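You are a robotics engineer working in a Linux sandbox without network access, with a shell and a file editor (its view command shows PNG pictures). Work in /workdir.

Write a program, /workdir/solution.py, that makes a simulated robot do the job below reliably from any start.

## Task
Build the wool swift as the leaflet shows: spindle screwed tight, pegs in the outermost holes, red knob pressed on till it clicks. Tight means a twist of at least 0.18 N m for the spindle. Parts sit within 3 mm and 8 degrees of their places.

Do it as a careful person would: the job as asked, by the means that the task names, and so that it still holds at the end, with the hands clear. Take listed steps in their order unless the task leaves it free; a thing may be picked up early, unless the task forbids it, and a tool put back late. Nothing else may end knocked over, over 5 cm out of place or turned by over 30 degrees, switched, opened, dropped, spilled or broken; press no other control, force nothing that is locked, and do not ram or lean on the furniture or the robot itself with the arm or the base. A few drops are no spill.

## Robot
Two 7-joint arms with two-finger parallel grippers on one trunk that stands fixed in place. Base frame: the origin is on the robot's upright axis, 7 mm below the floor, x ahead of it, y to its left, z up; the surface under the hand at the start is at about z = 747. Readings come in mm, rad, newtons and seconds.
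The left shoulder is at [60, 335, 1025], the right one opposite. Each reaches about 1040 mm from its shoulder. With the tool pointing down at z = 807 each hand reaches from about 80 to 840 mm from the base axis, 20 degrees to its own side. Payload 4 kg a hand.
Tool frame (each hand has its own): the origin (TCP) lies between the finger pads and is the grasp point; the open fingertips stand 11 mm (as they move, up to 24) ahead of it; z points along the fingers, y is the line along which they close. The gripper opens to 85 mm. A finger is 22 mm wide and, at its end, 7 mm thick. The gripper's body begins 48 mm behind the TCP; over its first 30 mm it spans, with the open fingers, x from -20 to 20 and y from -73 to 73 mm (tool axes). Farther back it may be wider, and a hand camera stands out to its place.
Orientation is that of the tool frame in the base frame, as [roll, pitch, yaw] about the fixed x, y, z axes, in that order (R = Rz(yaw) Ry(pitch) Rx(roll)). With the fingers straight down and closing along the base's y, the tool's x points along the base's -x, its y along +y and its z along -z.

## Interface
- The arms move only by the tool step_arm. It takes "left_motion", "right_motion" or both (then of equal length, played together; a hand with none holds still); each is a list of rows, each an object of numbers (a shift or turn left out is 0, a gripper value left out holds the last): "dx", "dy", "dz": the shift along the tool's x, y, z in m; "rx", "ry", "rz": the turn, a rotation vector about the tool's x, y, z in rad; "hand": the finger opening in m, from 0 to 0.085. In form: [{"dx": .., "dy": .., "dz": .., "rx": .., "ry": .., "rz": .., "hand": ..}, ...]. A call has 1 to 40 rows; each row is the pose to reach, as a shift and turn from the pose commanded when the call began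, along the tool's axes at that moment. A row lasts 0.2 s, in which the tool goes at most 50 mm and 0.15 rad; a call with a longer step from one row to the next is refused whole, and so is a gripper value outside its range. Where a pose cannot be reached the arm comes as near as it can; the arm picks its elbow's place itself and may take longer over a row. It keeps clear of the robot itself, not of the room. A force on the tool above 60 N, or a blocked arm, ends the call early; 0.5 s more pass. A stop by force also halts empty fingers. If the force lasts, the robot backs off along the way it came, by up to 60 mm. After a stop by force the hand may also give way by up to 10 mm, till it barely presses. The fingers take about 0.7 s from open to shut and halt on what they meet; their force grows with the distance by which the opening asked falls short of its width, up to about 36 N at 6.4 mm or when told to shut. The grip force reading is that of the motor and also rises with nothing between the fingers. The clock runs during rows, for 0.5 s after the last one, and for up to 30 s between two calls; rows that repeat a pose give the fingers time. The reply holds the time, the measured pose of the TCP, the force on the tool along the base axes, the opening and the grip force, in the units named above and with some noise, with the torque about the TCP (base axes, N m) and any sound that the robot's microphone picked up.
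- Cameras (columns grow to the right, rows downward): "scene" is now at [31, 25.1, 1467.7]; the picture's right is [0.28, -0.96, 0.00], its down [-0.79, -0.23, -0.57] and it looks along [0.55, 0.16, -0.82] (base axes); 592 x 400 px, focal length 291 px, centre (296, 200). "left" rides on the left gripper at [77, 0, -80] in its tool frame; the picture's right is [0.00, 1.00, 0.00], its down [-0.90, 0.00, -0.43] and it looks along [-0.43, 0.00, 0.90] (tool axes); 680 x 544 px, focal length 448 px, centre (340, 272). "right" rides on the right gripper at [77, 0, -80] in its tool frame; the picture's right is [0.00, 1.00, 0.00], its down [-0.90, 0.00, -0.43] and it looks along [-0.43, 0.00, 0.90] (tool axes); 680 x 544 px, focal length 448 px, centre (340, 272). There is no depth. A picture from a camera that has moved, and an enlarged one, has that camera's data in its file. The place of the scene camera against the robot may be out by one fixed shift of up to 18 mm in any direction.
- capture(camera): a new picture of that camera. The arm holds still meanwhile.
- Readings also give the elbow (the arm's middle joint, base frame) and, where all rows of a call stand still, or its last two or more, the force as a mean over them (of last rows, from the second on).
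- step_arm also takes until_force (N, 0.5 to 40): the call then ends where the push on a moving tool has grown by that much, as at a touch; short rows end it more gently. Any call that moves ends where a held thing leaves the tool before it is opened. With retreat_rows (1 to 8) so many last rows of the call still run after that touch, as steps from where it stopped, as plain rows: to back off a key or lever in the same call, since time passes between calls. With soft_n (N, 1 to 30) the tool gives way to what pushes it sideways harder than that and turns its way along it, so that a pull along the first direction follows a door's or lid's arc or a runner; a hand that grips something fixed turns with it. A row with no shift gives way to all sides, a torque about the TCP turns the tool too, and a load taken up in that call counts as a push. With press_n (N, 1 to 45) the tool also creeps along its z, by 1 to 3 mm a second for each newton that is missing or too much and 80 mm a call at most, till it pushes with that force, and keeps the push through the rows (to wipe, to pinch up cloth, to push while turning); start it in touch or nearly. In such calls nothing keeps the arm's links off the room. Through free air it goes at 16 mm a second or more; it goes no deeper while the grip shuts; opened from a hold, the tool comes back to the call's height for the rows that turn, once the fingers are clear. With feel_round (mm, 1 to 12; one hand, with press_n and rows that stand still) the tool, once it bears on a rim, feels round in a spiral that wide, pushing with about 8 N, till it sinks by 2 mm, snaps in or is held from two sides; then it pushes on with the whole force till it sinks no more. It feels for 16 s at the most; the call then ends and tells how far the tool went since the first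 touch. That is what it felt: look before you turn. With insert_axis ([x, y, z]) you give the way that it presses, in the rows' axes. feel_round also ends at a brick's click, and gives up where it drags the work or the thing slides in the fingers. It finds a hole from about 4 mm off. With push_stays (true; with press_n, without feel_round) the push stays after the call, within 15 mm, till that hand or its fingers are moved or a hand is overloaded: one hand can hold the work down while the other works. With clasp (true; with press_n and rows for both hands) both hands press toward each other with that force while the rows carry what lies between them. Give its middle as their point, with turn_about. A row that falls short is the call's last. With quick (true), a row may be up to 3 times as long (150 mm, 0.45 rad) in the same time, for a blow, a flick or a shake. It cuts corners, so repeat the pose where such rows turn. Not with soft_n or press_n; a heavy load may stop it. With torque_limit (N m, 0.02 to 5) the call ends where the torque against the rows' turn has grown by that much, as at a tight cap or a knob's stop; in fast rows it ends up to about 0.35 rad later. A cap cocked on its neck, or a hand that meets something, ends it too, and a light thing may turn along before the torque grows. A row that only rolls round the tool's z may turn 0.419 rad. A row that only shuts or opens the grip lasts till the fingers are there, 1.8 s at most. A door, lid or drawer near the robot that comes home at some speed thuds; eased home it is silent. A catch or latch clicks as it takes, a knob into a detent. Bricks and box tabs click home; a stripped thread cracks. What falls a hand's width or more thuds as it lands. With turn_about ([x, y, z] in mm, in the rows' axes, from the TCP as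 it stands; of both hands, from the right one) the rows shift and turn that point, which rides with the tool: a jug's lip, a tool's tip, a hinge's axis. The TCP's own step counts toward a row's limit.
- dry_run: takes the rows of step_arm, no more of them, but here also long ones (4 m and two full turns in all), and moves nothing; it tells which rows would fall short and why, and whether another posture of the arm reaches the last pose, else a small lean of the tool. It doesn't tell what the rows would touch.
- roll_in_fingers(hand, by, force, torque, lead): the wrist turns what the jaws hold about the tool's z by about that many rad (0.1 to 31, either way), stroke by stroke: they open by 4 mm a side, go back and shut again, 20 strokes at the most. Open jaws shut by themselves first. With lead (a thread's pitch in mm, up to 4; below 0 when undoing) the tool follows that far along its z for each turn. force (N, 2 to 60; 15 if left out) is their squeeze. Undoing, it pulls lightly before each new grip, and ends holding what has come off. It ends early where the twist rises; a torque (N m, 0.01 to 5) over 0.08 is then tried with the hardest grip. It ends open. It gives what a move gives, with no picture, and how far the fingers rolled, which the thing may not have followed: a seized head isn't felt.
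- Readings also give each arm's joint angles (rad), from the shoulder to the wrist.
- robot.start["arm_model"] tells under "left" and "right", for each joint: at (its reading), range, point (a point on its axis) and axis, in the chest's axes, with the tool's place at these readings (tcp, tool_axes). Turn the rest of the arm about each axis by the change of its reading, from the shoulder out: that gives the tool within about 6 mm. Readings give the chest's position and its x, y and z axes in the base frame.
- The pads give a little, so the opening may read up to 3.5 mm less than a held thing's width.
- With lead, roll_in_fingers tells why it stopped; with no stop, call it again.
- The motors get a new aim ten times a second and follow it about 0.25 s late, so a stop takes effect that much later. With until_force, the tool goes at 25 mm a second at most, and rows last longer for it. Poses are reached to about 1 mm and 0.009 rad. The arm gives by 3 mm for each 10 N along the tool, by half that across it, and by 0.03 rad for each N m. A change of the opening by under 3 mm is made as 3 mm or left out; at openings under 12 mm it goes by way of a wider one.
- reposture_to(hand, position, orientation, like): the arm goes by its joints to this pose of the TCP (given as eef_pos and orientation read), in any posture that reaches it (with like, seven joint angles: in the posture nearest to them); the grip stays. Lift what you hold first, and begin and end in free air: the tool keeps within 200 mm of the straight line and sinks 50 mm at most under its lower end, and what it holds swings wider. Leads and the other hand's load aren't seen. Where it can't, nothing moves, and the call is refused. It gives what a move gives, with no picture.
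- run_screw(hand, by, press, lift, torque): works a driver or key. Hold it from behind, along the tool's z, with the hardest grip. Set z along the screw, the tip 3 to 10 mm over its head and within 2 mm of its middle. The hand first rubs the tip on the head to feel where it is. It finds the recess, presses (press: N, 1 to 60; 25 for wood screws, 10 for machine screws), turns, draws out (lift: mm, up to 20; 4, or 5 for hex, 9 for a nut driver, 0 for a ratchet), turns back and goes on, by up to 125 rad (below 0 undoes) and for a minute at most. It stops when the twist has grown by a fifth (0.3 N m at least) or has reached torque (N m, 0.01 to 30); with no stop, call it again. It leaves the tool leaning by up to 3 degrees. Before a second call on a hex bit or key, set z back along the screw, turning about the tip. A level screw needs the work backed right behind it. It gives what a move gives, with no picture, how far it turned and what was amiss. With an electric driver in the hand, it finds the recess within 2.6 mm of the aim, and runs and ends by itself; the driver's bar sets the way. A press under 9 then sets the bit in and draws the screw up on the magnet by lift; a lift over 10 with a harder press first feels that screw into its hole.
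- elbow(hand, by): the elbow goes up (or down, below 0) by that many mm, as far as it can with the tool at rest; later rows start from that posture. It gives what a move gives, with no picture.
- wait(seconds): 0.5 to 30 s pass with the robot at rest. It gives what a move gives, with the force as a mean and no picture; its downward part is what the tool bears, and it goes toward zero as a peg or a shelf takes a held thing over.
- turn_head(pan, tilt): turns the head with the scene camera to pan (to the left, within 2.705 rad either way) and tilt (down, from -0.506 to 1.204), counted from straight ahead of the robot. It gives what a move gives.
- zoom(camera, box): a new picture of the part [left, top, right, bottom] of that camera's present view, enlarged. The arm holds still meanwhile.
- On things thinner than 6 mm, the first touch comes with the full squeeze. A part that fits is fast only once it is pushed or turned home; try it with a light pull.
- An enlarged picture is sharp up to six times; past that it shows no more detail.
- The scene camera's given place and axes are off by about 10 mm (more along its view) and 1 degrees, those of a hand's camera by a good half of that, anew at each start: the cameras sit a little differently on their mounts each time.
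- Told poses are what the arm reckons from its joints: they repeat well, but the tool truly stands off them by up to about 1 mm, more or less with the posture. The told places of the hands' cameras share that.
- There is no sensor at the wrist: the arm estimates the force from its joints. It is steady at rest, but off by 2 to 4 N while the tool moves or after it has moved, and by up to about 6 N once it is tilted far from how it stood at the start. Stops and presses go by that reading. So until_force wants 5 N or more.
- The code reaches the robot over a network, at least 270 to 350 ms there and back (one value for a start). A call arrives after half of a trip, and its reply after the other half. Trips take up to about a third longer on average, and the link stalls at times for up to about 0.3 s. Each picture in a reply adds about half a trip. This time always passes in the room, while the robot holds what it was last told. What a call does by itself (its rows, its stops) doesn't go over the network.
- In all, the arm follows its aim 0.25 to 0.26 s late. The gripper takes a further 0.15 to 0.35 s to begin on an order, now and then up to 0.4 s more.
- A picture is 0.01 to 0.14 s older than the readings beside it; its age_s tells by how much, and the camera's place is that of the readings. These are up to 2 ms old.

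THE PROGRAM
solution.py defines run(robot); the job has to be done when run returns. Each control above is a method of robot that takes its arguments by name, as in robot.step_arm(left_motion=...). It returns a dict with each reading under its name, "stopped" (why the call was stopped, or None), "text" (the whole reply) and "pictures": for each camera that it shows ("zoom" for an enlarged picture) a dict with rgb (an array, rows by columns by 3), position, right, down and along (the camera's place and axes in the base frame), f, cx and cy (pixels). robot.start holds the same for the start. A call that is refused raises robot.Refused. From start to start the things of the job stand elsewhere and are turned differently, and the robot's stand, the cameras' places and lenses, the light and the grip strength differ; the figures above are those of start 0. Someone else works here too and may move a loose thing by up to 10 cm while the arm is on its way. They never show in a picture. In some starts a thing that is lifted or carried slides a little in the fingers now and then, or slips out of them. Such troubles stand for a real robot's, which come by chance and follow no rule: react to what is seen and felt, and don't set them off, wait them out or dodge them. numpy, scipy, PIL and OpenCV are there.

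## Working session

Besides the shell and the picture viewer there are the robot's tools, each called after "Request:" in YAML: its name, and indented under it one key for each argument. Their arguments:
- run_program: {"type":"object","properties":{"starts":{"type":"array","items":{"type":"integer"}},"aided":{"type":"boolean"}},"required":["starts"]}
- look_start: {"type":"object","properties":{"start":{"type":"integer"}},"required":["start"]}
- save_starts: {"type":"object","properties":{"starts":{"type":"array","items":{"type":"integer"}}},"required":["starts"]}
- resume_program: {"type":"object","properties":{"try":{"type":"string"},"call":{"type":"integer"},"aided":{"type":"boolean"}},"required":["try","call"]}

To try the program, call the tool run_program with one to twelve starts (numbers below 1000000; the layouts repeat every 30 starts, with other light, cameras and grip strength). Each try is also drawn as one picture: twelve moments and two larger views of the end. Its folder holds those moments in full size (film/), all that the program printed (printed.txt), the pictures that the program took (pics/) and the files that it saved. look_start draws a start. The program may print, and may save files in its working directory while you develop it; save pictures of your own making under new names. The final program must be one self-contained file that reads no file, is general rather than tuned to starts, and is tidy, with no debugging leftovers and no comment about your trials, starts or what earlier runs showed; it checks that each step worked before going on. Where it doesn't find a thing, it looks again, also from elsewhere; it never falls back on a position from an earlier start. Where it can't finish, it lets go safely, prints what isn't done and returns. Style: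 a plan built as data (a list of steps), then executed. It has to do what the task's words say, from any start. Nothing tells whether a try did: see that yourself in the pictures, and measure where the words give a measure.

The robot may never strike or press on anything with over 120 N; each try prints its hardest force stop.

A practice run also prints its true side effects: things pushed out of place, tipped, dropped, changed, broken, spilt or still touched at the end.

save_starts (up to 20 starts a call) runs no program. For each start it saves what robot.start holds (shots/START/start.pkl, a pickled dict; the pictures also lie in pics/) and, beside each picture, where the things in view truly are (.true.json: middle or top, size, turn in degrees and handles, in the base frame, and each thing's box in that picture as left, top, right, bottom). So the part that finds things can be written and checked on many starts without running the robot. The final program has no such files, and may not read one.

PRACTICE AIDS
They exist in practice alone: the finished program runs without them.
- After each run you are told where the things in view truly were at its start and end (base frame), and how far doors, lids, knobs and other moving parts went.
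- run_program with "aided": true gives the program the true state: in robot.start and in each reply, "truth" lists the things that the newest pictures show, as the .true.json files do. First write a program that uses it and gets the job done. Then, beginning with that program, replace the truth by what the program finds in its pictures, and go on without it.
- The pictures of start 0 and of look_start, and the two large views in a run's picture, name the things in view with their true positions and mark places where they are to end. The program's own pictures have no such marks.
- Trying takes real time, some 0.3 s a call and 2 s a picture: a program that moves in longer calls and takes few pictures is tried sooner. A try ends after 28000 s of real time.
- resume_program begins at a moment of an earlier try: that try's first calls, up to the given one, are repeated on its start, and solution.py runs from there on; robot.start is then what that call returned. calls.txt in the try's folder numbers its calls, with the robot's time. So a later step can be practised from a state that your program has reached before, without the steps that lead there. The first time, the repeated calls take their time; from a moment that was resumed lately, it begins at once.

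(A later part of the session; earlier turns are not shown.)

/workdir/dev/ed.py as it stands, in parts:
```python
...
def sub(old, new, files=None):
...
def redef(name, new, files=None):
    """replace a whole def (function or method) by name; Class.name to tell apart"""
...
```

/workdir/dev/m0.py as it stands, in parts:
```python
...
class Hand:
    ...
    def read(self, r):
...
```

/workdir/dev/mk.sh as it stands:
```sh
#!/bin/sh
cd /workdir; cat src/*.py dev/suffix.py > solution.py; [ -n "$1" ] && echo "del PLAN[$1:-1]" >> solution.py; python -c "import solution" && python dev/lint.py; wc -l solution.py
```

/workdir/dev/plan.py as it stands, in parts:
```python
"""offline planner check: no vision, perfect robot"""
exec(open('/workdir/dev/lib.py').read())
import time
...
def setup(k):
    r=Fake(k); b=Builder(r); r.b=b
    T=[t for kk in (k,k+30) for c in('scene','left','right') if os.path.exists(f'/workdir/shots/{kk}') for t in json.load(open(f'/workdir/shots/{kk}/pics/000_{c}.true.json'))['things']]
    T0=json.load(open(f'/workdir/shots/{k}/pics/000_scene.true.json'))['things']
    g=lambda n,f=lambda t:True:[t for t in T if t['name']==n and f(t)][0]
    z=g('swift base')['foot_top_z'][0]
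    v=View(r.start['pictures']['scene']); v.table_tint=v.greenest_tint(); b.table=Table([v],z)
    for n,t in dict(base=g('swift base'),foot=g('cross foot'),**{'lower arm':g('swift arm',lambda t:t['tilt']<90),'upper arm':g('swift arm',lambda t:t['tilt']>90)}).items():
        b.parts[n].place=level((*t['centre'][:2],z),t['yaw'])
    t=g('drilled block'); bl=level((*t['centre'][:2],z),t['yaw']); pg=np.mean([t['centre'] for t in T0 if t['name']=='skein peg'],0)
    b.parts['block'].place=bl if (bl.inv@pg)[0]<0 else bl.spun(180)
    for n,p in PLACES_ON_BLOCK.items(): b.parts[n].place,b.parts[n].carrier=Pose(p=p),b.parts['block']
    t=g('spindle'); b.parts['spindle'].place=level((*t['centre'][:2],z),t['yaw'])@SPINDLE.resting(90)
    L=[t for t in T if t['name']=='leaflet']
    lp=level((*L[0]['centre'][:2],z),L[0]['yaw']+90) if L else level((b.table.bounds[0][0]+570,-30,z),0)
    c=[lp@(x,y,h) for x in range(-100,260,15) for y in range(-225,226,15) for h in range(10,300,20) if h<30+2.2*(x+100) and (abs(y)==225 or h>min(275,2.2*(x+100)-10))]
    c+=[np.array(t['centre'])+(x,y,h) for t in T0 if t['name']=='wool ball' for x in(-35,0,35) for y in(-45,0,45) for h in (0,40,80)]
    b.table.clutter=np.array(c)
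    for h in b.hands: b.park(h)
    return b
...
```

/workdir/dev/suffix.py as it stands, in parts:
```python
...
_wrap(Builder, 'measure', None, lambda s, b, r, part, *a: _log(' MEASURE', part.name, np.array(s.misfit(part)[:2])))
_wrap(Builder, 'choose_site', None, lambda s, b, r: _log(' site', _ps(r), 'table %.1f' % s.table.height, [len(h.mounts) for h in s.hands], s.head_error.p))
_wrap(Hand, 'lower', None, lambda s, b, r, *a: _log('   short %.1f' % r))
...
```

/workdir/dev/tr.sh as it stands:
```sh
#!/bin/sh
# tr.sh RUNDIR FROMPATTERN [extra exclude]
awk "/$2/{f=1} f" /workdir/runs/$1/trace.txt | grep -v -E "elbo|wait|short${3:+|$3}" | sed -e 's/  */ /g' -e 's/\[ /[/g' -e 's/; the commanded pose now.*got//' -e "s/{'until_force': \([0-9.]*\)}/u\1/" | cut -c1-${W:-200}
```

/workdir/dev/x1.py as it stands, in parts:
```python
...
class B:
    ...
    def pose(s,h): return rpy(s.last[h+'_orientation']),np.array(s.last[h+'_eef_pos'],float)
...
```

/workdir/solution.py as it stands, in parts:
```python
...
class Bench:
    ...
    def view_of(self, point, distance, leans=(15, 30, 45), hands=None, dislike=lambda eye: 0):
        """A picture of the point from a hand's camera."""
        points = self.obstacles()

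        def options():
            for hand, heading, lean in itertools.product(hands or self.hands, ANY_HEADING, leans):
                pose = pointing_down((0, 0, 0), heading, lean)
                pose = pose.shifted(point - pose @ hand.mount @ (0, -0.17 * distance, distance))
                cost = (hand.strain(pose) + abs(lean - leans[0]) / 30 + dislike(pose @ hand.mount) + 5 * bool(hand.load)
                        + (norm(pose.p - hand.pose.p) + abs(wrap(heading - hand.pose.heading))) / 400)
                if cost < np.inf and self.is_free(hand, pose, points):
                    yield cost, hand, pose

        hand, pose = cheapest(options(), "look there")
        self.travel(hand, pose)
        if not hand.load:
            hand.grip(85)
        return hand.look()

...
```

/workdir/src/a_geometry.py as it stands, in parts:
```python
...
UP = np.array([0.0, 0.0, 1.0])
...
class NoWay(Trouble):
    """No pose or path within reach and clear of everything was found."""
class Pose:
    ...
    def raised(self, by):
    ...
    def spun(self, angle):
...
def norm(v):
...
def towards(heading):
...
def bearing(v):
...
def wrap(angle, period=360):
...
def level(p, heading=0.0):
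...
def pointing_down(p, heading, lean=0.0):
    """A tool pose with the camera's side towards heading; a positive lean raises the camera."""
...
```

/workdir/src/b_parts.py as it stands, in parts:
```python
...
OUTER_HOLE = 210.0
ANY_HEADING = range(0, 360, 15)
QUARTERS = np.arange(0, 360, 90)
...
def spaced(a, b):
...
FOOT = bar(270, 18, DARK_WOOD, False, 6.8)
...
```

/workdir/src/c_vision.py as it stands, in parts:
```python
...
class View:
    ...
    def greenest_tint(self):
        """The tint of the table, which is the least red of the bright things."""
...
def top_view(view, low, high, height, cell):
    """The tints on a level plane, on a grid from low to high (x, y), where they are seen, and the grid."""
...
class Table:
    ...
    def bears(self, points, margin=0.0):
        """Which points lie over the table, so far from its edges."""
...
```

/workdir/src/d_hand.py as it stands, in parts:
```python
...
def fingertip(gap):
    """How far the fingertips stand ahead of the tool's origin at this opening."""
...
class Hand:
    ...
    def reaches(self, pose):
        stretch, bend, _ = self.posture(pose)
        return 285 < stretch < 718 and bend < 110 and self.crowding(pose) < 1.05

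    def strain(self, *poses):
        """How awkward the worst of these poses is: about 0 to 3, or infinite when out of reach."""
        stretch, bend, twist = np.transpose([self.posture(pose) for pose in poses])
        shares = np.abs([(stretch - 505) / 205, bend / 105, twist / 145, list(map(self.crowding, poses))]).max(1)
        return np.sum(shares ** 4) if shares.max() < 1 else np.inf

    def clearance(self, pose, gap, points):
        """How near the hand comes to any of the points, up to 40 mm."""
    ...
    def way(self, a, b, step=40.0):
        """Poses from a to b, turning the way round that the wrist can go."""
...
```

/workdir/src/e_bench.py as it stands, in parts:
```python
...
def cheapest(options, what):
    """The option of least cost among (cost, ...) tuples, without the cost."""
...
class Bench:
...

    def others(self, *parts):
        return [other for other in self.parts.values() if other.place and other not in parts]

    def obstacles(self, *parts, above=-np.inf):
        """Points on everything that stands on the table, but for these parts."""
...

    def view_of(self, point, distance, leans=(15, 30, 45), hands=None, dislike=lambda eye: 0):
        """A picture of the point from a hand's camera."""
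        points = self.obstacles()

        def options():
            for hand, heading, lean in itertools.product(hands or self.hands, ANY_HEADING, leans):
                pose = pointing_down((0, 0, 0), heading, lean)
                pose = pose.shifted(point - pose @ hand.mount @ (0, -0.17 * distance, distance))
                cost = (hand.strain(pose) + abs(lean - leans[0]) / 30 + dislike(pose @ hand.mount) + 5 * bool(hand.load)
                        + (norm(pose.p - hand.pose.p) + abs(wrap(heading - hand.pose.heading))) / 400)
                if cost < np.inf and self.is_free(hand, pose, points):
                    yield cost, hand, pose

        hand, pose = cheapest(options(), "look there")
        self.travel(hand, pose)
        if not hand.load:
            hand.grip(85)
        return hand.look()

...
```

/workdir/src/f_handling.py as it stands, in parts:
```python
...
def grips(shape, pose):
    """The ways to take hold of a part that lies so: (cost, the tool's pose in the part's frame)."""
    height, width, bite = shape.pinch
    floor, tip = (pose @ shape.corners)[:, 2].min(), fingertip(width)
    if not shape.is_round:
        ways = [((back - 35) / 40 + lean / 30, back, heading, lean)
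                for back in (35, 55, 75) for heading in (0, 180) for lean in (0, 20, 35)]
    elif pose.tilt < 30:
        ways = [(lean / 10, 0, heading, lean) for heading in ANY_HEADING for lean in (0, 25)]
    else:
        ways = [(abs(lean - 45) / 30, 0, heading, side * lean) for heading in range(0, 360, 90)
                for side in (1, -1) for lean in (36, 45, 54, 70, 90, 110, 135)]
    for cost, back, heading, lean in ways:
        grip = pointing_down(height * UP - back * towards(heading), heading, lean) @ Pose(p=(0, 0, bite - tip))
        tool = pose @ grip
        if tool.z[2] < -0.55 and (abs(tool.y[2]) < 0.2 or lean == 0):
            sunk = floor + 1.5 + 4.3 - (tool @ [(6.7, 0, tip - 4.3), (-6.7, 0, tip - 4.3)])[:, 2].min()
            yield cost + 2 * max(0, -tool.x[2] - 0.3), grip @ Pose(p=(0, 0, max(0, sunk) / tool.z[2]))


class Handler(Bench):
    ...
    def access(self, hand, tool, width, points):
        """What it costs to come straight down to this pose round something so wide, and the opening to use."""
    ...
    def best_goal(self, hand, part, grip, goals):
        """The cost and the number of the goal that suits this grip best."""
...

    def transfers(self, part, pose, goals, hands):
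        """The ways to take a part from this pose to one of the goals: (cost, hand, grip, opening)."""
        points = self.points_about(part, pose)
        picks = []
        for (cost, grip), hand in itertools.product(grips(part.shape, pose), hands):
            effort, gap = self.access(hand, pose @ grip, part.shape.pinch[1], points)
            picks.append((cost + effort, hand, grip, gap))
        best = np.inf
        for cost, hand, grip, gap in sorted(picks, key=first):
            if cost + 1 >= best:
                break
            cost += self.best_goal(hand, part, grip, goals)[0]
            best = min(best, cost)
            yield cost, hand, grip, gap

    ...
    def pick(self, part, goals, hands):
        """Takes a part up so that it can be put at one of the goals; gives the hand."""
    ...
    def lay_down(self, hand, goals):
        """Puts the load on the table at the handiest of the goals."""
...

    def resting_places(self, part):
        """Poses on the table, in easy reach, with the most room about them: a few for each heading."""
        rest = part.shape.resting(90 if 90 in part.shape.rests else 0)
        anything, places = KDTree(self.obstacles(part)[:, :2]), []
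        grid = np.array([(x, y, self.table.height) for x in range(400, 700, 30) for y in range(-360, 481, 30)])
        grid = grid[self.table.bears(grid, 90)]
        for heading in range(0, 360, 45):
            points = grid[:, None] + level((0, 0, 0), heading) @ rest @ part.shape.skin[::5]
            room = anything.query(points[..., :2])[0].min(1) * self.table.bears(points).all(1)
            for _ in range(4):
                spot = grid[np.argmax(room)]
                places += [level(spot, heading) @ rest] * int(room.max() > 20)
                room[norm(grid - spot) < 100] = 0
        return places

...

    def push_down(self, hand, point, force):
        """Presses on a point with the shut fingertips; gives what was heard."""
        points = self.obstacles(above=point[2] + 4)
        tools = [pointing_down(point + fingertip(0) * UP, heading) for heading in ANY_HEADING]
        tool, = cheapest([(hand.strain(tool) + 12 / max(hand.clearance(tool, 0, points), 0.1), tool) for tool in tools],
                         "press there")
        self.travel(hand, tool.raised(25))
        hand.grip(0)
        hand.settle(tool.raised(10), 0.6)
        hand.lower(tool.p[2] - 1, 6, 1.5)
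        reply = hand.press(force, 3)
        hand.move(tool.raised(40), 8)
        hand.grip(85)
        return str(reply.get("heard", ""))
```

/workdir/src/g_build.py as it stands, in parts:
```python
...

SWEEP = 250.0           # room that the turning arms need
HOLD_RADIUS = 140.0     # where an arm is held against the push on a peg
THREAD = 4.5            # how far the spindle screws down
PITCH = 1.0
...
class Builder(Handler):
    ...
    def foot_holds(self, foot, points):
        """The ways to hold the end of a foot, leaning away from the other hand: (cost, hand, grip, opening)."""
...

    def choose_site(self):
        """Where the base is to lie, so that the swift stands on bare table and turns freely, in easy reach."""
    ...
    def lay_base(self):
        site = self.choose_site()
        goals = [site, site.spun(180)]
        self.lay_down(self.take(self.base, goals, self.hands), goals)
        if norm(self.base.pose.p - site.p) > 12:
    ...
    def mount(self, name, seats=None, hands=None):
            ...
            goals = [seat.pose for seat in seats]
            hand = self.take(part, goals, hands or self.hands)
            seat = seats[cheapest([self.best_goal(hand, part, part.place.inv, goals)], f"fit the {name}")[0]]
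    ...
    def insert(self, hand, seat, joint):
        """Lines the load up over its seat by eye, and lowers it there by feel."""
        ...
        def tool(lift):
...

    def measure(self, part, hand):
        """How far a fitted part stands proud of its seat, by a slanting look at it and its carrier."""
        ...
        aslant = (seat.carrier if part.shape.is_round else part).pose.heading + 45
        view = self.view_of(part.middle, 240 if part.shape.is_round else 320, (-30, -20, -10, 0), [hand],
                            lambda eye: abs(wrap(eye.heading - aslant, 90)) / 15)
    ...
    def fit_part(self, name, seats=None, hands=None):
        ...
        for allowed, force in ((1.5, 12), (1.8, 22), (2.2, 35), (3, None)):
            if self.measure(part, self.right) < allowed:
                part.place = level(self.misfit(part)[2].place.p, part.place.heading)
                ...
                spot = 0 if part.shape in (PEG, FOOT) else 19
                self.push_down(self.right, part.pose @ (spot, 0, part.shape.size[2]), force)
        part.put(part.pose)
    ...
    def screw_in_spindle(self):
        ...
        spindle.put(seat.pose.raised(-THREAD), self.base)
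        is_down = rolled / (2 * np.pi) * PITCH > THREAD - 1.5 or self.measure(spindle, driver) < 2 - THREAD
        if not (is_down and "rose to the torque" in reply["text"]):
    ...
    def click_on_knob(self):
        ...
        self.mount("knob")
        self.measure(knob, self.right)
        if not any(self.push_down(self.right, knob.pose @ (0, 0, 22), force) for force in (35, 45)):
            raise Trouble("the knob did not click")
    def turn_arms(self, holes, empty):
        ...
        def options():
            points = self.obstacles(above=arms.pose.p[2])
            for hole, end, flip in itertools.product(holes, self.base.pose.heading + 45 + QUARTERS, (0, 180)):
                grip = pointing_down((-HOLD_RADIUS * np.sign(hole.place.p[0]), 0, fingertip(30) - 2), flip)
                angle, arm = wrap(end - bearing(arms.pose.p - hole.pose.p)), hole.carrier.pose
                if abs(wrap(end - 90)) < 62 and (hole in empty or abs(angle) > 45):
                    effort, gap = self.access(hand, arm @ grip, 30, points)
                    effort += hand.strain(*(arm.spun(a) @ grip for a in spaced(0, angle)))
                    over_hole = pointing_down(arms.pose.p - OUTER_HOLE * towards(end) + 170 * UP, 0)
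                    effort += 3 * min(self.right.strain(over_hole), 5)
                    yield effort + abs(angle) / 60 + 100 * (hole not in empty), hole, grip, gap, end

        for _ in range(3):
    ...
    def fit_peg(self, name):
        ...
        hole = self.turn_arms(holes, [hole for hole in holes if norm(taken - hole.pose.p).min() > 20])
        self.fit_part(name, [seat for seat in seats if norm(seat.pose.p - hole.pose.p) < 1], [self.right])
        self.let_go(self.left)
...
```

View /workdir/tmp/m.png

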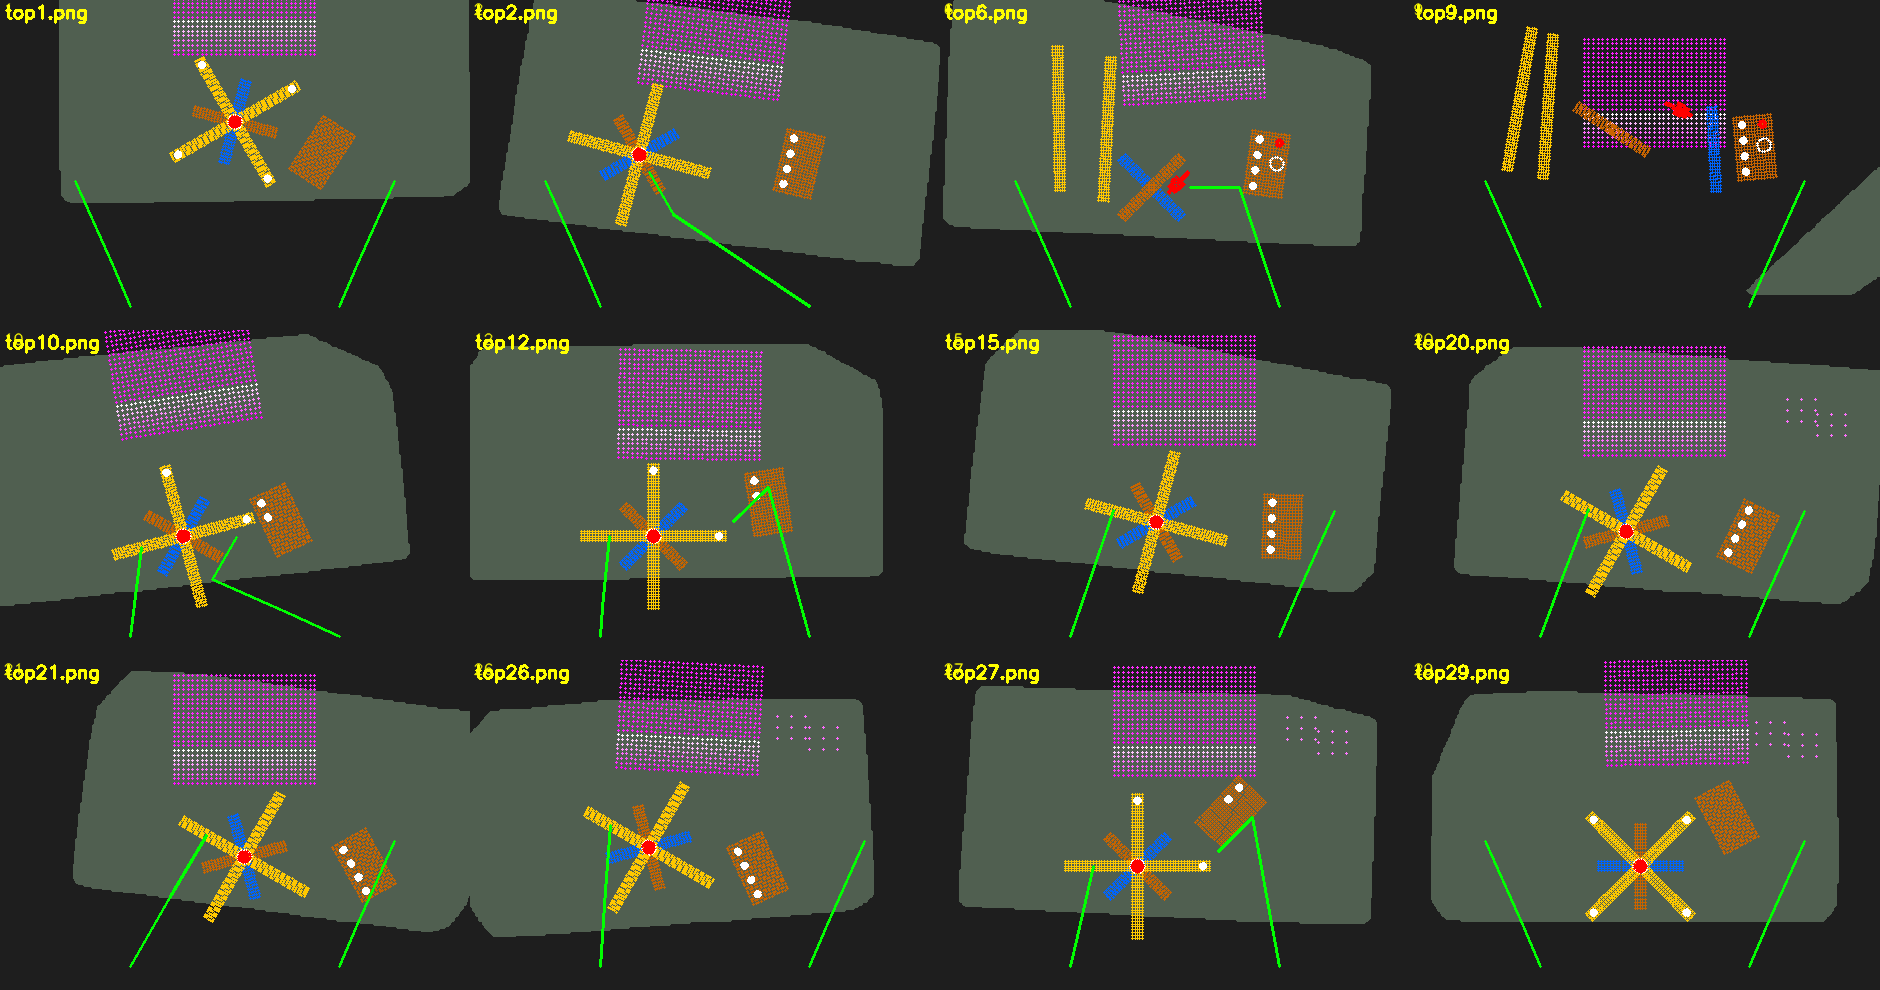

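```bash
cd /workdir && cat > tmp/e.py <<'E'
import sys; sys.path.insert(0,'/workdir/dev')
from ed import *
sub("return 285 < stretch < 718","return 258 < stretch < 720")
sub("(stretch - 505) / 205","(stretch - 490) / 220")
sub("for heading in ANY_HEADING for lean in (0, 25)]","for heading in ANY_HEADING for lean in (0, 25, -20)]")
sub("ways = [(lean / 10, 0,","ways = [(abs(lean) / 10, 0,")
redef('choose_site','''
    def arm_ends(self, stand):
        """Headings between two feet where the left hand may hold an arm, with the right one's strain at its far end."""
        for end in stand.heading + 45 + QUARTERS:
            hole = stand.p - OUTER_HOLE * towards(end)
            if abs(wrap(end - 90)) < 62:
                yield min(self.right.strain(*(pointing_down(hole + up * UP, 0) for up in (130, 240))), 5), end

    def choose_site(self):
        """Where the base is to lie, so that the swift turns freely and in easy reach; and which parts lie in the way."""
        loose = [self.parts[name] for name in ("foot", "lower arm", "upper arm", "spindle")]
        fixed, points = self.obstacles(self.base, *loose), self.obstacles(self.base, loose[0], loose[-1])
        sites = [level((x, y, self.table.height), heading)
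                 for x in range(380, 700, 15) for y in range(-150, 300, 15) for heading in range(0, 180, 15)]
        feet = np.array([site @ CROSS for site in sites])

        def nearness(these, those, wanted=75):
            return (np.maximum(0, wanted - KDTree(those[:, :2]).query(these[..., :2])[0].min(1)) / 25) ** 3

        hindrance = np.array([nearness(feet[:, :10] if part.shape is FOOT else feet, part.skin) for part in loose])
        costs = (norm((feet[:, 0, :2] - (490, 50)) / 150) ** 2 + np.minimum(hindrance, 1.5).sum(0)
                 + nearness(feet, fixed) + 4 * nearness(feet[:, :1], fixed[fixed[:, 2] > feet[0, 0, 2] + 55], SWEEP)
                 + ~self.table.bears(feet, 40).all(1) + np.where(self.table.bears(feet, 20).all(1), 0, np.inf))
        best, = cheapest([(costs[k] + hold[0] + min(self.arm_ends(sites[k]))[0]
                           + self.right.strain(pointing_down(sites[k].p + 170 * UP, 30)), k)
                          for k in np.argsort(costs)[:200] for heading in (0, 90)
                          for hold in self.foot_holds(sites[k].spun(heading), points)], "stand the swift")
        return sites[best], [part for part, cost in zip(loose, hindrance[:, best]) if cost > 1.5]
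''')
sub("SWEEP = 250.0           # room that the turning arms need\n","CROSS = np.array([r * towards(heading) for heading in (0, 180, 90, 270) for r in (0, 35, 70, 100, 130)])\nSWEEP = 280.0           # the radius kept free for the turning arms\n")
sub('''        site = self.choose_site()
''','''        site, in_the_way = self.choose_site()
        for part in in_the_way:
            self.lay_ready(part, [site.raised(40).spun(heading) for heading in ANY_HEADING], self.hands, site @ CROSS)
''')
sub("def resting_places(self, part):","def resting_places(self, part, *keep_off):")
sub("KDTree(self.obstacles(part)[:, :2]), []","KDTree(np.vstack([self.obstacles(part), *keep_off])[:, :2]), []")
redef('take','''
    def lay_ready(self, part, goals, hands, *keep_off):
        """Lays a part down in a free place, turned so that it is easily taken to one of the goals."""
        stops = self.resting_places(part, *keep_off)
        costs = [min((way[0] for way in self.transfers(part, stop, goals, hands)), default=np.inf) for stop in stops]
        for extra in (1, 3, np.inf):
            handy = [stop for stop, cost in zip(stops, costs) if cost < min(costs) + extra]
            with suppress(NoWay):
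                hand = part.carrier if part.carrier in self.hands else self.pick(part, handy, self.idle_hands())
                return self.lay_down(hand, handy)
        raise NoWay(f"there is no way to lay the {part.name} ready")

    def take(self, part, goals, hands):
        """Gets a part into a hand, ready for one of the goals; one that lies awkwardly is first laid down anew."""
        if part.carrier not in self.hands:
            with suppress(NoWay):
                return self.pick(part, goals, hands)
        elif self.best_goal(part.carrier, part, part.place.inv, goals)[0] < np.inf:
            return part.carrier
        self.lay_ready(part, goals, hands)
        return self.pick(part, goals, hands)
''')
sub('''    def others(self, *parts):''','''    def idle_hands(self):
        return [hand for hand in self.hands if not hand.is_shut]

    def others(self, *parts):''')
# hands are now always the idle ones
import re,glob
for f in glob.glob('/workdir/src/[fg]_*.py'):
    t=open(f).read()
    t=t.replace("itertools.product(grips(part.shape, pose), hands)","itertools.product(grips(part.shape, pose), self.idle_hands(part))")
    t=t.replace(", self.idle_hands())",")").replace(", hands or self.hands)",")").replace(", hands=None","").replace(", hands, *keep_off",", *keep_off")
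    t=t.replace(", self.hands, site @ CROSS",", site @ CROSS").replace("goals, self.hands)","goals)").replace(", hands)",")").replace(", [self.right])",")")
    open(f,'w').write(t)
sub('''    def idle_hands(self):
        return [hand for hand in self.hands if not hand.is_shut]
''','''    def idle_hands(self, *parts):
        """The hands that hold nothing, or only one of these parts."""
        return [hand for hand in self.hands if not hand.is_shut or hand.load in parts]
''')
sub("def push_down(self, hand, point, force):","def push_down(self, point, force):")
sub('''        tool, = cheapest([(hand.strain(tool) + 12 / max(hand.clearance(tool, 0, points), 0.1), tool) for tool in tools],
                         "press there")
''','''        hand, tool = cheapest([(hand.strain(tool.raised(40)) + 12 / max(hand.clearance(tool, 0, points), 0.1), hand, tool)
                               for hand in self.idle_hands() for tool in tools], "press there")
''')
sub("self.push_down(self.right, part.pose","self.push_down(part.pose")
sub("self.push_down(self.right, knob.pose","self.push_down(knob.pose")
sub("def measure(self, part, hand):","def measure(self, part):")
sub("(-30, -20, -10, 0), [hand],","(-30, -20, -10, 0), self.idle_hands(),")
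sub("self.measure(part, self.right)","self.measure(part)")
sub("self.measure(knob, self.right)","self.measure(knob)")
sub("self.measure(spindle, driver)","self.measure(spindle)")
sub('''            for hole, end, flip in itertools.product(holes, self.base.pose.heading + 45 + QUARTERS, (0, 180)):
                grip = pointing_down((-HOLD_RADIUS * np.sign(hole.place.p[0]), 0, fingertip(30) - 2), flip)
                angle, arm = wrap(end - bearing(arms.pose.p - hole.pose.p)), hole.carrier.pose
                if abs(wrap(end - 90)) < 62 and (hole in empty or abs(angle) > 45):
                    effort, gap = self.access(hand, arm @ grip, 30, points)
                    effort += hand.strain(*(arm.spun(a) @ grip for a in spaced(0, angle)))
                    over_hole = pointing_down(arms.pose.p - OUTER_HOLE * towards(end) + 170 * UP, 0)
                    effort += 3 * min(self.right.strain(over_hole), 5)
                    yield effort + abs(angle) / 60 + 100 * (hole not in empty), hole, grip, gap, end
''','''            ends = self.arm_ends(self.base.pose)
            for hole, (strain, end), radius, flip in itertools.product(holes, ends, (135, 85), (0, 180)):
                grip = pointing_down((-radius * np.sign(hole.place.p[0]), 0, fingertip(30) - 2), flip)
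                angle, arm = wrap(end - bearing(arms.pose.p - hole.pose.p)), hole.carrier.pose
                if hole in empty or abs(angle) > 45:
                    effort, gap = self.access(hand, arm @ grip, 30, points)
                    effort += hand.strain(*(arm.spun(a) @ grip for a in spaced(0, angle))) + 3 * strain + 200 / radius
                    yield effort + abs(angle) / 60 + 100 * (hole not in empty), hole, grip, gap, end
''')
sub("HOLD_RADIUS = 140.0     # where an arm is held against the push on a peg\n","")
E
python tmp/e.py; dev/mk.sh; python - <<'E'
s=open('/workdir/dev/plan.py').read()
s=s.replace("v.table_tint=v.greenest_tint(); b.table","v.table_tint=np.median(top_view(v,(400,-300),(700,400),z,10)[0].reshape(-1,3),0) if k==9 else v.greenest_tint(); b.table")
open('/workdir/dev/plan.py','w').write(s)
E
export OMP_NUM_THREADS=1 OPENBLAS_NUM_THREADS=1; time python dev/plan.py
```

```text
long 1142
long 1211
1604 solution.py
0 site [440. 180.] h0 cpu 18 t 537 relay spindle leanl45
1 site [575.  60.] h120 cpu 22 t 595 relay foot relay spindle leanl54
2 site [455.  45.] h0 cpu 18 t 558 relay foot leanr70
3 site [440.  15.] h15 cpu 16 t 529 leanl45
4 site [470.  30.] h120 cpu 20 t 546 relay foot leanr54
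5 site [485.  30.] h90 cpu 19 t 563 relay spindle leanl45
6 site [440.  45.] h-60 cpu 21 t 547 relay spindle leanr54
7 site [440.  75.] h0 cpu 19 t 506 leanr45
8 site [455. -15.] h45 cpu 18 t 524 leanl54
9 site [575.  30.] h75 cpu 21 t 606 relay foot relay spindle leanl54
10 site [380. 180.] h135 cpu 19 t 508 leanl54
11 site [485.  45.] h180 cpu 18 t 517 leanl45
12 site [380. 165.] h-45 cpu 18 t 499 leanr70
13 site [455. -30.] h-135 cpu 21 t 540 relay spindle leanl54
14 site [485.  30.] h-165 cpu 18 t 533 leanl54
15 site [425.  45.] h120 cpu 19 t 569 relay spindle leanl45
16 site [500.  60.] h-135 cpu 20 t 530 relay foot leanr70 via:spindle
17 site [470.  15.] h105 cpu 19 t 551 relay spindle leanl45
18 site [425.  45.] h90 cpu 17 t 520 leanr45
19 site [530.  30.] h-135 cpu 22 t 565 relay spindle leanl54
20 site [395.  60.] h15 cpu 20 t 571 relay spindle leanl45
21 site [395. -60.] h135 cpu 19 t 560 relay spindle leanr54
22 site [485.  75.] h15 cpu 18 t 532 leanl45
23 site [470.  45.] h180 cpu 19 t 550 relay spindle leanl45
24 site [455.  90.] h-165 cpu 18 t 530 leanl54
25 site [455.  75.] h30 cpu 22 t 576 relay foot relay spindle leanl45
26 site [425. 180.] h105 cpu 17 t 501 leanr70
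27 site [395. 150.] h-165 cpu 21 t 542 relay foot leanr45
28 site [440.  45.] h75 cpu 18 t 537 leanl54
29 site [410.  30.] h150 cpu 23 t 593 relay foot relay spindle leanr45
real	5m2.712s
user	9m36.979s
sys	0m0.520s
```

```bash
cd /workdir && cat > tmp/e.py <<'E'
import sys; sys.path.insert(0,'/workdir/dev')
from ed import *
sub('''        points = self.obstacles()

        def options():
            for hand, heading, lean in itertools.product(hands or self.hands, ANY_HEADING, leans):''','''        points, hands = self.obstacles(), hands or [hand for hand in self.hands if not hand.holds_work]

        def options():
            for hand, heading, lean in itertools.product(hands, ANY_HEADING, leans):''')
sub('''(-30, -20, -10, 0), self.idle_hands(),
                            lambda eye''','''(-30, -20, -10, 0),
                            dislike=lambda eye''')
sub('''"""Where the base is to lie, so that the swift turns freely and in easy reach; and which parts lie in the way."""''','''"""Where the base is to lie, so that the swift turns freely in easy reach, and what lies in the way."""''')
sub('''        hand, tool = cheapest([(hand.strain(tool.raised(40)) + 12 / max(hand.clearance(tool, 0, points), 0.1), hand, tool)
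                               for hand in self.idle_hands() for tool in tools], "press there")
''','''        hand, tool = cheapest([(hand.strain(tool.raised(40)) + 12 / max(hand.clearance(tool, 0, points), 0.1),
                                hand, tool) for hand in self.idle_hands() for tool in tools], "press there")
''')
E
python tmp/e.py; sed -i "s/_log(' site', _ps(r), /_log(' site', _ps(r[0]), [p.name for p in r[1]], /" dev/suffix.py; dev/mk.sh; echo "ATTEMPTS = 4" >> solution.py
```

```text
1604 solution.py
```

Request:
run_program:
  starts: [9,13,6,21,12]
  aided: true

```text
start 9: the program ran to its end; ended at 575 s after 268 calls; force stops 0; side effects: none; picture: runs/027_start9/film.png
truly, at the start (base frame, mm): swift base middle [562.0, -221.0, 744.0], turned 3.0 degrees; cross foot middle [626.0, 106.0, 744.0], turned -123.0 degrees; thick washer middle [576.0, -381.0, 760.0], turned -175.0 degrees; swift arm middle [699.0, 310.0, 743.0], turned -4.0 degrees; swift arm middle [722.0, 401.0, 743.0], turned -10.0 degrees; skein peg middle [491.0, -323.0, 797.0], turned -175.0 degrees; skein peg middle [541.0, -318.0, 797.0], turned -175.0 degrees; skein peg middle [590.0, -314.0, 797.0], turned -175.0 degrees; skein peg middle [640.0, -310.0, 797.0], turned -175.0 degrees; spindle middle [690.0, -107.0, 754.0], turned 154.0 degrees; red knob middle [643.0, -375.0, 766.0], turned -85.0 degrees; drilled block middle [568.0, -351.0, 748.0], turned -85.0 degrees
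truly, at the end (base frame, mm): swift base middle [514.0, 121.0, 744.0], turned 45.0 degrees; cross foot middle [514.0, 121.0, 744.0], turned 135.0 degrees; thick washer middle [576.0, -381.0, 760.0], turned -175.0 degrees; swift arm middle [699.0, 310.0, 743.0], turned -4.0 degrees; swift arm middle [722.0, 401.0, 743.0], turned -10.0 degrees; skein peg middle [491.0, -323.0, 797.0], turned -175.0 degrees; skein peg middle [541.0, -318.0, 797.0], turned -175.0 degrees; skein peg middle [590.0, -314.0, 797.0], turned -175.0 degrees; skein peg middle [640.0, -310.0, 797.0], turned -175.0 degrees; spindle middle [668.0, -94.0, 754.0], turned -135.0 degrees; red knob middle [643.0, -375.0, 766.0], turned -85.0 degrees; drilled block middle [568.0, -351.0, 748.0], turned -85.0 degrees
screw the spindle in tight: the left hand was stopped: stopped in row 5 (left hand): the held thing left the tool; the commanded pose is now the measured one
screw the spindle in tight: the seat of the spindle is not where it was
screw the spindle in tight: the seat of the spindle is not where it was
screw the spindle in tight: the seat of the spindle is not where it was
Not done: screw the spindle in tight; put the washer on; put the lower arm on; cross the upper arm over it; press the knob on till it clicks; push peg 1 into an outermost hole; push peg 2 into an outermost hole; push peg 3 into an outermost hole; push peg 4 into an outermost hole; stand clear

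start 13: the program ran to its end; ended at 278 s after 138 calls; force stops 0; side effects: swift spindle is still touched; picture: runs/027_start13/film.png
truly, at the start (base frame, mm): swift base middle [482.0, 123.0, 748.0], turned 78.0 degrees; cross foot middle [709.0, 254.0, 748.0], turned -12.0 degrees; thick washer middle [575.0, -356.0, 764.0], turned -153.0 degrees; swift arm middle [600.0, 440.0, 747.0], turned 176.0 degrees; swift arm middle [575.0, 360.0, 747.0], turned 4.0 degrees; skein peg middle [474.0, -333.0, 801.0], turned -153.0 degrees; skein peg middle [519.0, -311.0, 801.0], turned -153.0 degrees; skein peg middle [564.0, -289.0, 801.0], turned -153.0 degrees; skein peg middle [609.0, -266.0, 801.0], turned -153.0 degrees; spindle middle [537.0, -126.0, 758.0], turned 121.0 degrees; red knob middle [635.0, -326.0, 770.0], turned -63.0 degrees; drilled block middle [557.0, -331.0, 752.0], turned -63.0 degrees; leaflet middle [811.0, -49.0, 872.0], turned -77.0 degrees
truly, at the end (base frame, mm): swift base middle [440.0, 118.0, 748.0], turned 135.0 degrees; cross foot middle [441.0, 118.0, 748.0], turned 45.0 degrees; thick washer middle [575.0, -356.0, 764.0], turned -153.0 degrees; swift arm middle [600.0, 440.0, 747.0], turned 176.0 degrees; swift arm middle [575.0, 360.0, 747.0], turned 4.0 degrees; skein peg middle [474.0, -333.0, 801.0], turned -153.0 degrees; skein peg middle [519.0, -311.0, 801.0], turned -153.0 degrees; skein peg middle [564.0, -289.0, 801.0], turned -153.0 degrees; skein peg middle [609.0, -266.0, 801.0], turned -153.0 degrees; spindle middle [340.0, 85.0, 854.0], turned 68.0 degrees; red knob middle [635.0, -326.0, 770.0], turned -63.0 degrees
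screw the spindle in tight: the right hand fell short
screw the spindle in tight: the right hand fell short
screw the spindle in tight: the right hand fell short
screw the spindle in tight: the right hand fell short
Not done: screw the spindle in tight; put the washer on; put the lower arm on; cross the upper arm over it; press the knob on till it clicks; push peg 1 into an outermost hole; push peg 2 into an outermost hole; push peg 3 into an outermost hole; push peg 4 into an outermost hole; stand clear

start 6: the program ran to its end; ended at 1284 s after 507 calls; force stops 0; side effects: none; picture: runs/027_start6/film.png
truly, at the start (base frame, mm): swift base middle [540.0, 87.0, 755.0], turned -9.0 degrees; cross foot middle [614.0, 274.0, 755.0], turned 174.0 degrees; thick washer middle [516.0, -325.0, 770.0], turned 172.0 degrees; swift arm middle [627.0, 217.0, 754.0], turned -3.0 degrees; swift arm middle [660.0, 372.0, 754.0], turned 1.0 degrees; skein peg middle [446.0, -250.0, 808.0], turned 172.0 degrees; skein peg middle [495.0, -256.0, 808.0], turned 172.0 degrees; skein peg middle [545.0, -263.0, 808.0], turned 172.0 degrees; skein peg middle [594.0, -270.0, 808.0], turned 172.0 degrees; spindle middle [456.0, -11.0, 764.0], turned 46.0 degrees; red knob middle [583.0, -334.0, 777.0], turned -98.0 degrees; drilled block middle [515.0, -294.0, 759.0], turned -98.0 degrees; leaflet middle [816.0, -58.0, 878.0], turned -87.0 degrees
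truly, at the end (base frame, mm): swift base middle [423.0, 48.0, 755.0], turned -60.0 degrees; cross foot middle [423.0, 48.0, 755.0], turned -151.0 degrees; thick washer middle [423.0, 48.0, 808.0], turned -47.0 degrees; swift arm middle [423.0, 48.0, 821.0], turned 75.0 degrees; swift arm middle [423.0, 48.0, 821.0], turned 166.0 degrees; skein peg middle [627.0, -2.0, 871.0], turned -74.0 degrees; skein peg middle [476.0, 250.0, 871.0], turned 0.0 degrees; skein peg middle [220.0, 99.0, 871.0], turned 92.0 degrees; skein peg middle [370.0, -155.0, 871.0], turned -179.0 degrees; spindle middle [423.0, 48.0, 795.0], turned 165.0 degrees; red knob middle [423.0, 48.0, 841.0], turned 76.0 degrees; drilled block middle [515.0, -295.0, 759.0], turned -98.0 degrees; wool ball middle [796.0, -514.0, 776.0], turned -133.0 degrees
screw the spindle in tight: the right hand fell short
screw the spindle in tight: the right hand fell short
The swift is built.

start 21: the program ran to its end; ended at 1403 s after 575 calls; force stops 0; side effects: none; picture: runs/027_start21/film.png
truly, at the start (base frame, mm): swift base middle [438.0, -80.0, 754.0], turned -123.0 degrees; cross foot middle [436.0, 100.0, 754.0], turned -10.0 degrees; thick washer middle [402.0, -437.0, 770.0], turned -151.0 degrees; swift arm middle [590.0, 167.0, 753.0], turned -11.0 degrees; swift arm middle [616.0, 264.0, 753.0], turned 2.0 degrees; skein peg middle [301.0, -418.0, 807.0], turned -151.0 degrees; skein peg middle [344.0, -394.0, 807.0], turned -151.0 degrees; skein peg middle [388.0, -370.0, 807.0], turned -151.0 degrees; skein peg middle [432.0, -346.0, 807.0], turned -151.0 degrees; spindle middle [377.0, -249.0, 764.0], turned 97.0 degrees; red knob middle [461.0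, -405.0, 776.0], turned -61.0 degrees; drilled block middle [383.0, -413.0, 758.0], turned -61.0 degrees
truly, at the end (base frame, mm): swift base middle [487.0, -28.0, 754.0], turned -167.0 degrees; cross foot middle [487.0, -28.0, 754.0], turned -75.0 degrees; thick washer middle [487.0, -27.0, 807.0], turned -58.0 degrees; swift arm middle [487.0, -28.0, 820.0], turned 58.0 degrees; swift arm middle [487.0, -28.0, 820.0], turned -31.0 degrees; skein peg middle [666.0, -138.0, 870.0], turned -91.0 degrees; skein peg middle [597.0, 151.0, 870.0], turned -16.0 degrees; skein peg middle [308.0, 81.0, 870.0], turned 74.0 degrees; skein peg middle [436.0, -236.0, 754.0], turned 151.0 degrees; spindle middle [487.0, -28.0, 795.0], turned 12.0 degrees; red knob middle [487.0, -28.0, 841.0], turned 80.0 degrees; drilled block middle [383.0, -414.0, 758.0], turned -61.0 degrees; wool ball middle [745.0, -688.0, 775.0], turned -137.0 degrees; wool ball middle [796.0, -594.0, 775.0], turned 173.0 degrees
cross the foot over the base: the foot is not seen in its place
push peg 4 into an outermost hole: the peg 4 is not seen in its place
push peg 4 into an outermost hole: the peg 4 is not seen in its place
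push peg 4 into an outermost hole: there is no way to lay the peg 4 ready
push peg 4 into an outermost hole: there is no way to lay the peg 4 ready
Not done: push peg 4 into an outermost hole; stand clear

start 12: the program ran to its end; ended at 1083 s after 433 calls; force stops 0; side effects: none; picture: runs/027_start12/film.png
truly, at the start (base frame, mm): swift base middle [482.0, 136.0, 758.0], turned -97.0 degrees; cross foot middle [497.0, 321.0, 758.0], turned -4.0 degrees; thick washer middle [499.0, -231.0, 774.0], turned -171.0 degrees; swift arm middle [526.0, 397.0, 757.0], turned -1.0 degrees; swift arm middle [532.0, 476.0, 757.0], turned 3.0 degrees; skein peg middle [410.0, -180.0, 811.0], turned -171.0 degrees; skein peg middle [459.0, -172.0, 811.0], turned -171.0 degrees; skein peg middle [508.0, -164.0, 811.0], turned -171.0 degrees; skein peg middle [558.0, -156.0, 811.0], turned -171.0 degrees; spindle middle [355.0, -13.0, 768.0], turned 21.0 degrees; red knob middle [565.0, -221.0, 780.0], turned -81.0 degrees; drilled block middle [489.0, -203.0, 762.0], turned -81.0 degrees; leaflet middle [728.0, 50.0, 882.0], turned -91.0 degrees
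truly, at the end (base frame, mm): swift base middle [383.0, 161.0, 758.0], turned -45.0 degrees; cross foot middle [383.0, 161.0, 758.0], turned 44.0 degrees; thick washer middle [383.0, 161.0, 812.0], turned -28.0 degrees; swift arm middle [384.0, 161.0, 824.0], turned -90.0 degrees; swift arm middle [384.0, 161.0, 824.0], turned 180.0 degrees; skein peg middle [174.0, 162.0, 874.0], turned 105.0 degrees; skein peg middle [384.0, 371.0, 874.0], turned 15.0 degrees; skein peg middle [592.0, 161.0, 874.0], turned -75.0 degrees; skein peg middle [383.0, -47.0, 874.0], turned -150.0 degrees; spindle middle [383.0, 161.0, 799.0], turned 45.0 degrees; red knob middle [383.0, 161.0, 844.0], turned 104.0 degrees; drilled block middle [489.0, -203.0, 762.0], turned -81.0 degrees; wool ball middle [810.0, -441.0, 779.0], turned -130.0 degrees
The swift is built.
```

```bash
cd /workdir && for r in 13 6; do grep -E "out of reach" runs/027_start$r/trace.txt | grep -v elbo | sed 's/right hand out of reach, approached as far as the arm can//' | cut -c1-300 | head -2; for n in $(grep -E "out of reach" runs/027_start$r/trace.txt | grep -v elbo | cut -d' ' -f1 | head -2); do awk -v n=$n '$1>=n-2 && $1<=n' runs/027_start$r/joints.txt; done; done; echo; W=150 dev/tr.sh 027_start9 "STEP screw" "see (peg|washer|knob|block|lower|upper)|examine (block|lower|upper)" | head -32
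```

```text
126 262     step r [330.5, 92.1, 839.7] F [1.4, 0.4, 0.7] g 37.6  [': row 16 (row 16: the arm would meet the other arm; short by 22.0 mm and 0.122 rad)']
129 266     step r [330.6, 91.2, 858.5] F [1.8, -0.4, 0.8] g 37.6  [': row 3 (row 3: the arm would meet the other arm; short by 8.0 mm and 0.0 rad)']
124 step_arm r 20 60 -10 65 12 75 0 | 539 -125 770 | 403 -212 1238
125 step_arm r 20 57 -11 65 11 78 0 | 540 -125 800 | 394 -216 1253
126 step_arm r 94 61 17 79 38 77 -126 | 330 92 840 | 38 39 1225
127 wait r 94 61 17 79 38 77 -125 | 331 92 840 | 38 39 1225
128 wait r 94 61 17 79 38 77 -125 | 331 92 840 | 38 39 1225
129 step_arm r 93 59 15 79 40 79 -125 | 331 91 858 | 45 31 1240
150 323     step r [307.1, 104.8, 845.0] F [1.3, -1.7, 0.4] g 38.0  [': row 3 (row 3: the arm would meet the other arm; short by 11.0 mm and 0.122 rad)']
173 377     step r [306.2, 105.2, 836.3] F [1.2, -1.8, 0.8] g 38.0  [': row 19 (row 19: the arm would meet the other arm; short by 11.0 mm and 0.035 rad)']
148 step_arm r 51 41 -10 115 57 52 28 | 396 -116 805 | 239 -118 1341
149 step_arm r 93 54 14 86 38 70 -113 | 316 85 845 | 50 10 1273
150 step_arm r 93 56 12 82 39 74 -129 | 307 105 845 | 47 20 1258
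171 step_arm l -34 20 -13 89 4 72 111 | 459 510 1013 | 175 415 1421
172 step_arm l -34 20 -13 88 5 72 110 | 460 510 1017 | 175 413 1421
173 step_arm r 93 57 11 82 40 74 -136 | 306 105 836 | 50 23 1254

117 244 STEP screw the spindle in tight cpu 30
117 244 pick spindle
117 244 pick spindle
122 259 see spindle ok 0.95 [671.1 -146. 754.8] h153.9 t89.4 d [-0.6 1.2 1.1] [0.3 -0.1 -0.4] ERR [0.6 0.9 1.2]
126 268 step r [689.7, -107.7, 767.4] F [-1.4, -0.4, -0.1] g 60.5 u8 
127 270 step r [689.8, -107.7, 767.8] F [-1.2, -0.2, 0.4] g 38.0 
128 272 picked right [689.3 -107.2 797.9] h63.7 t0.8 twist 41/45
130 275 see spindle HELD ok 0.69 [458.6 -152.3 790.1] h135.1 t89.8 d [0.1 0. 0.4] [-0. 0.1 -0. ] ERR [1. 0.3 0. ]
132 280 step r [490.0, -120.8, 768.3] F [-0.2, -0.1, 0.0] g 37.5 u8 
135 284 see spindle ok 0.97 [462. -152.8 754.8] h135.9 t89.6 d [3.5 -1.3 -0.4] [0.3 -0.3 0.9] ERR [1. 1.1 1.2]
135 284 pick spindle
139 295 see spindle ok 0.97 [461.3 -153.1 754.7] h135.6 t89.3 d [-0.7 -0.3 -0.1] [0.2 -0.2 -0.3] ERR [0.4 0.7 1.3]
142 303 step l [498.5, -116.5, 764.7] F [1.0, 1.4, 1.6] g 60.5 u8 
145 308 step l [497.9, -115.7, 764.8] F [0.9, 1.4, 1.5] g 38.0 
146 310 step l [497.5, -115.9, 795.2] F [1.3, 0.4, 1.4] g 25.5 ['stopped in row 5 (left hand): the held thing left the tool; the commanded pose is now
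146 310 TROUBLE the left hand was stopped: stopped in row 5 (left hand): the held thing left the tool; the commanded pose is now the measured one
154 322 see spindle FAIL 0.30 [455. -150. 790.7] h128.5 t89.6 d [-6.4 2.6 4.6] [-0. 0. -7.2] 
157 328 examine spindle [492.5 -120.8 756.5] True [448.1 -154.3 754.3] h123.5 t89.8 ERR [0.2 1.3 0.1] yaw 124 tilt 90
165 346 see base ok 1.00 [513.2 121.1 736.5] h45.1 t0.0 d [-0.7 1.3 0.3] [0. 0. -0.1] ERR [-0.8 0.1 1.5]
165 346 examine base [514. 119.9 756.5] True [513.2 121.1 736.5] h45.1 t0.0 ERR [-0.8 0.1 1.5] yaw 45 tilt 0
173 362 pick spindle
177 373 see spindle ok 0.98 [448.2 -155.1 755.1] h123.8 t89.8 d [0.1 -0.9 0.8] [0.2 -0.3 0.3] ERR [0.2 0.6 1.2]
180 381 step l [490.7, -127.9, 764.6] F [0.7, 0.9, 0.8] g 60.0 u8 
182 384 step l [489.9, -127.1, 766.4] F [0.9, 0.8, 0.6] g 38.0 
183 386 picked left [490.1 -127.3 796.2] h-146.2 t35.9 twist -119/-122
183 386 insert spindle
187 396 see spindle HELD ok 0.94 [512. 146.2 775.3] h-0.0 t0.2 d [-0.5 0. -0.2] [-0. 0. 0.] ERR [0.1 1.1 -0.2]
187 396 see base FAIL 0.45 [513.9 120.4 736.8] h45.1 t0.0 d [0.7 -0.7 0.3] [0. 0. 0.] ERR [-0.1 -0.6 1.8]
187 396 TROUBLE the seat of the spindle is not where it was
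193 409 see spindle HELD ok 0.95 [702.8 -120.5 790. ] h-134.6 t89.9 d [-0.1 -0. 0.1] [0. 0. -0.] ERR [0.1 0.8 1.1]
195 414 step l [666.3, -85.8, 766.0] F [0.2, -0.9, 0.2] g 38.0 u8 
198 417 see spindle ok 0.88 [699.5 -123.4 755.1] h-136.6 t89.9 d [-2. -1.9 -0.1] [0.1 0.1 -1.6] ERR [0.9 0.9 1.2]
```

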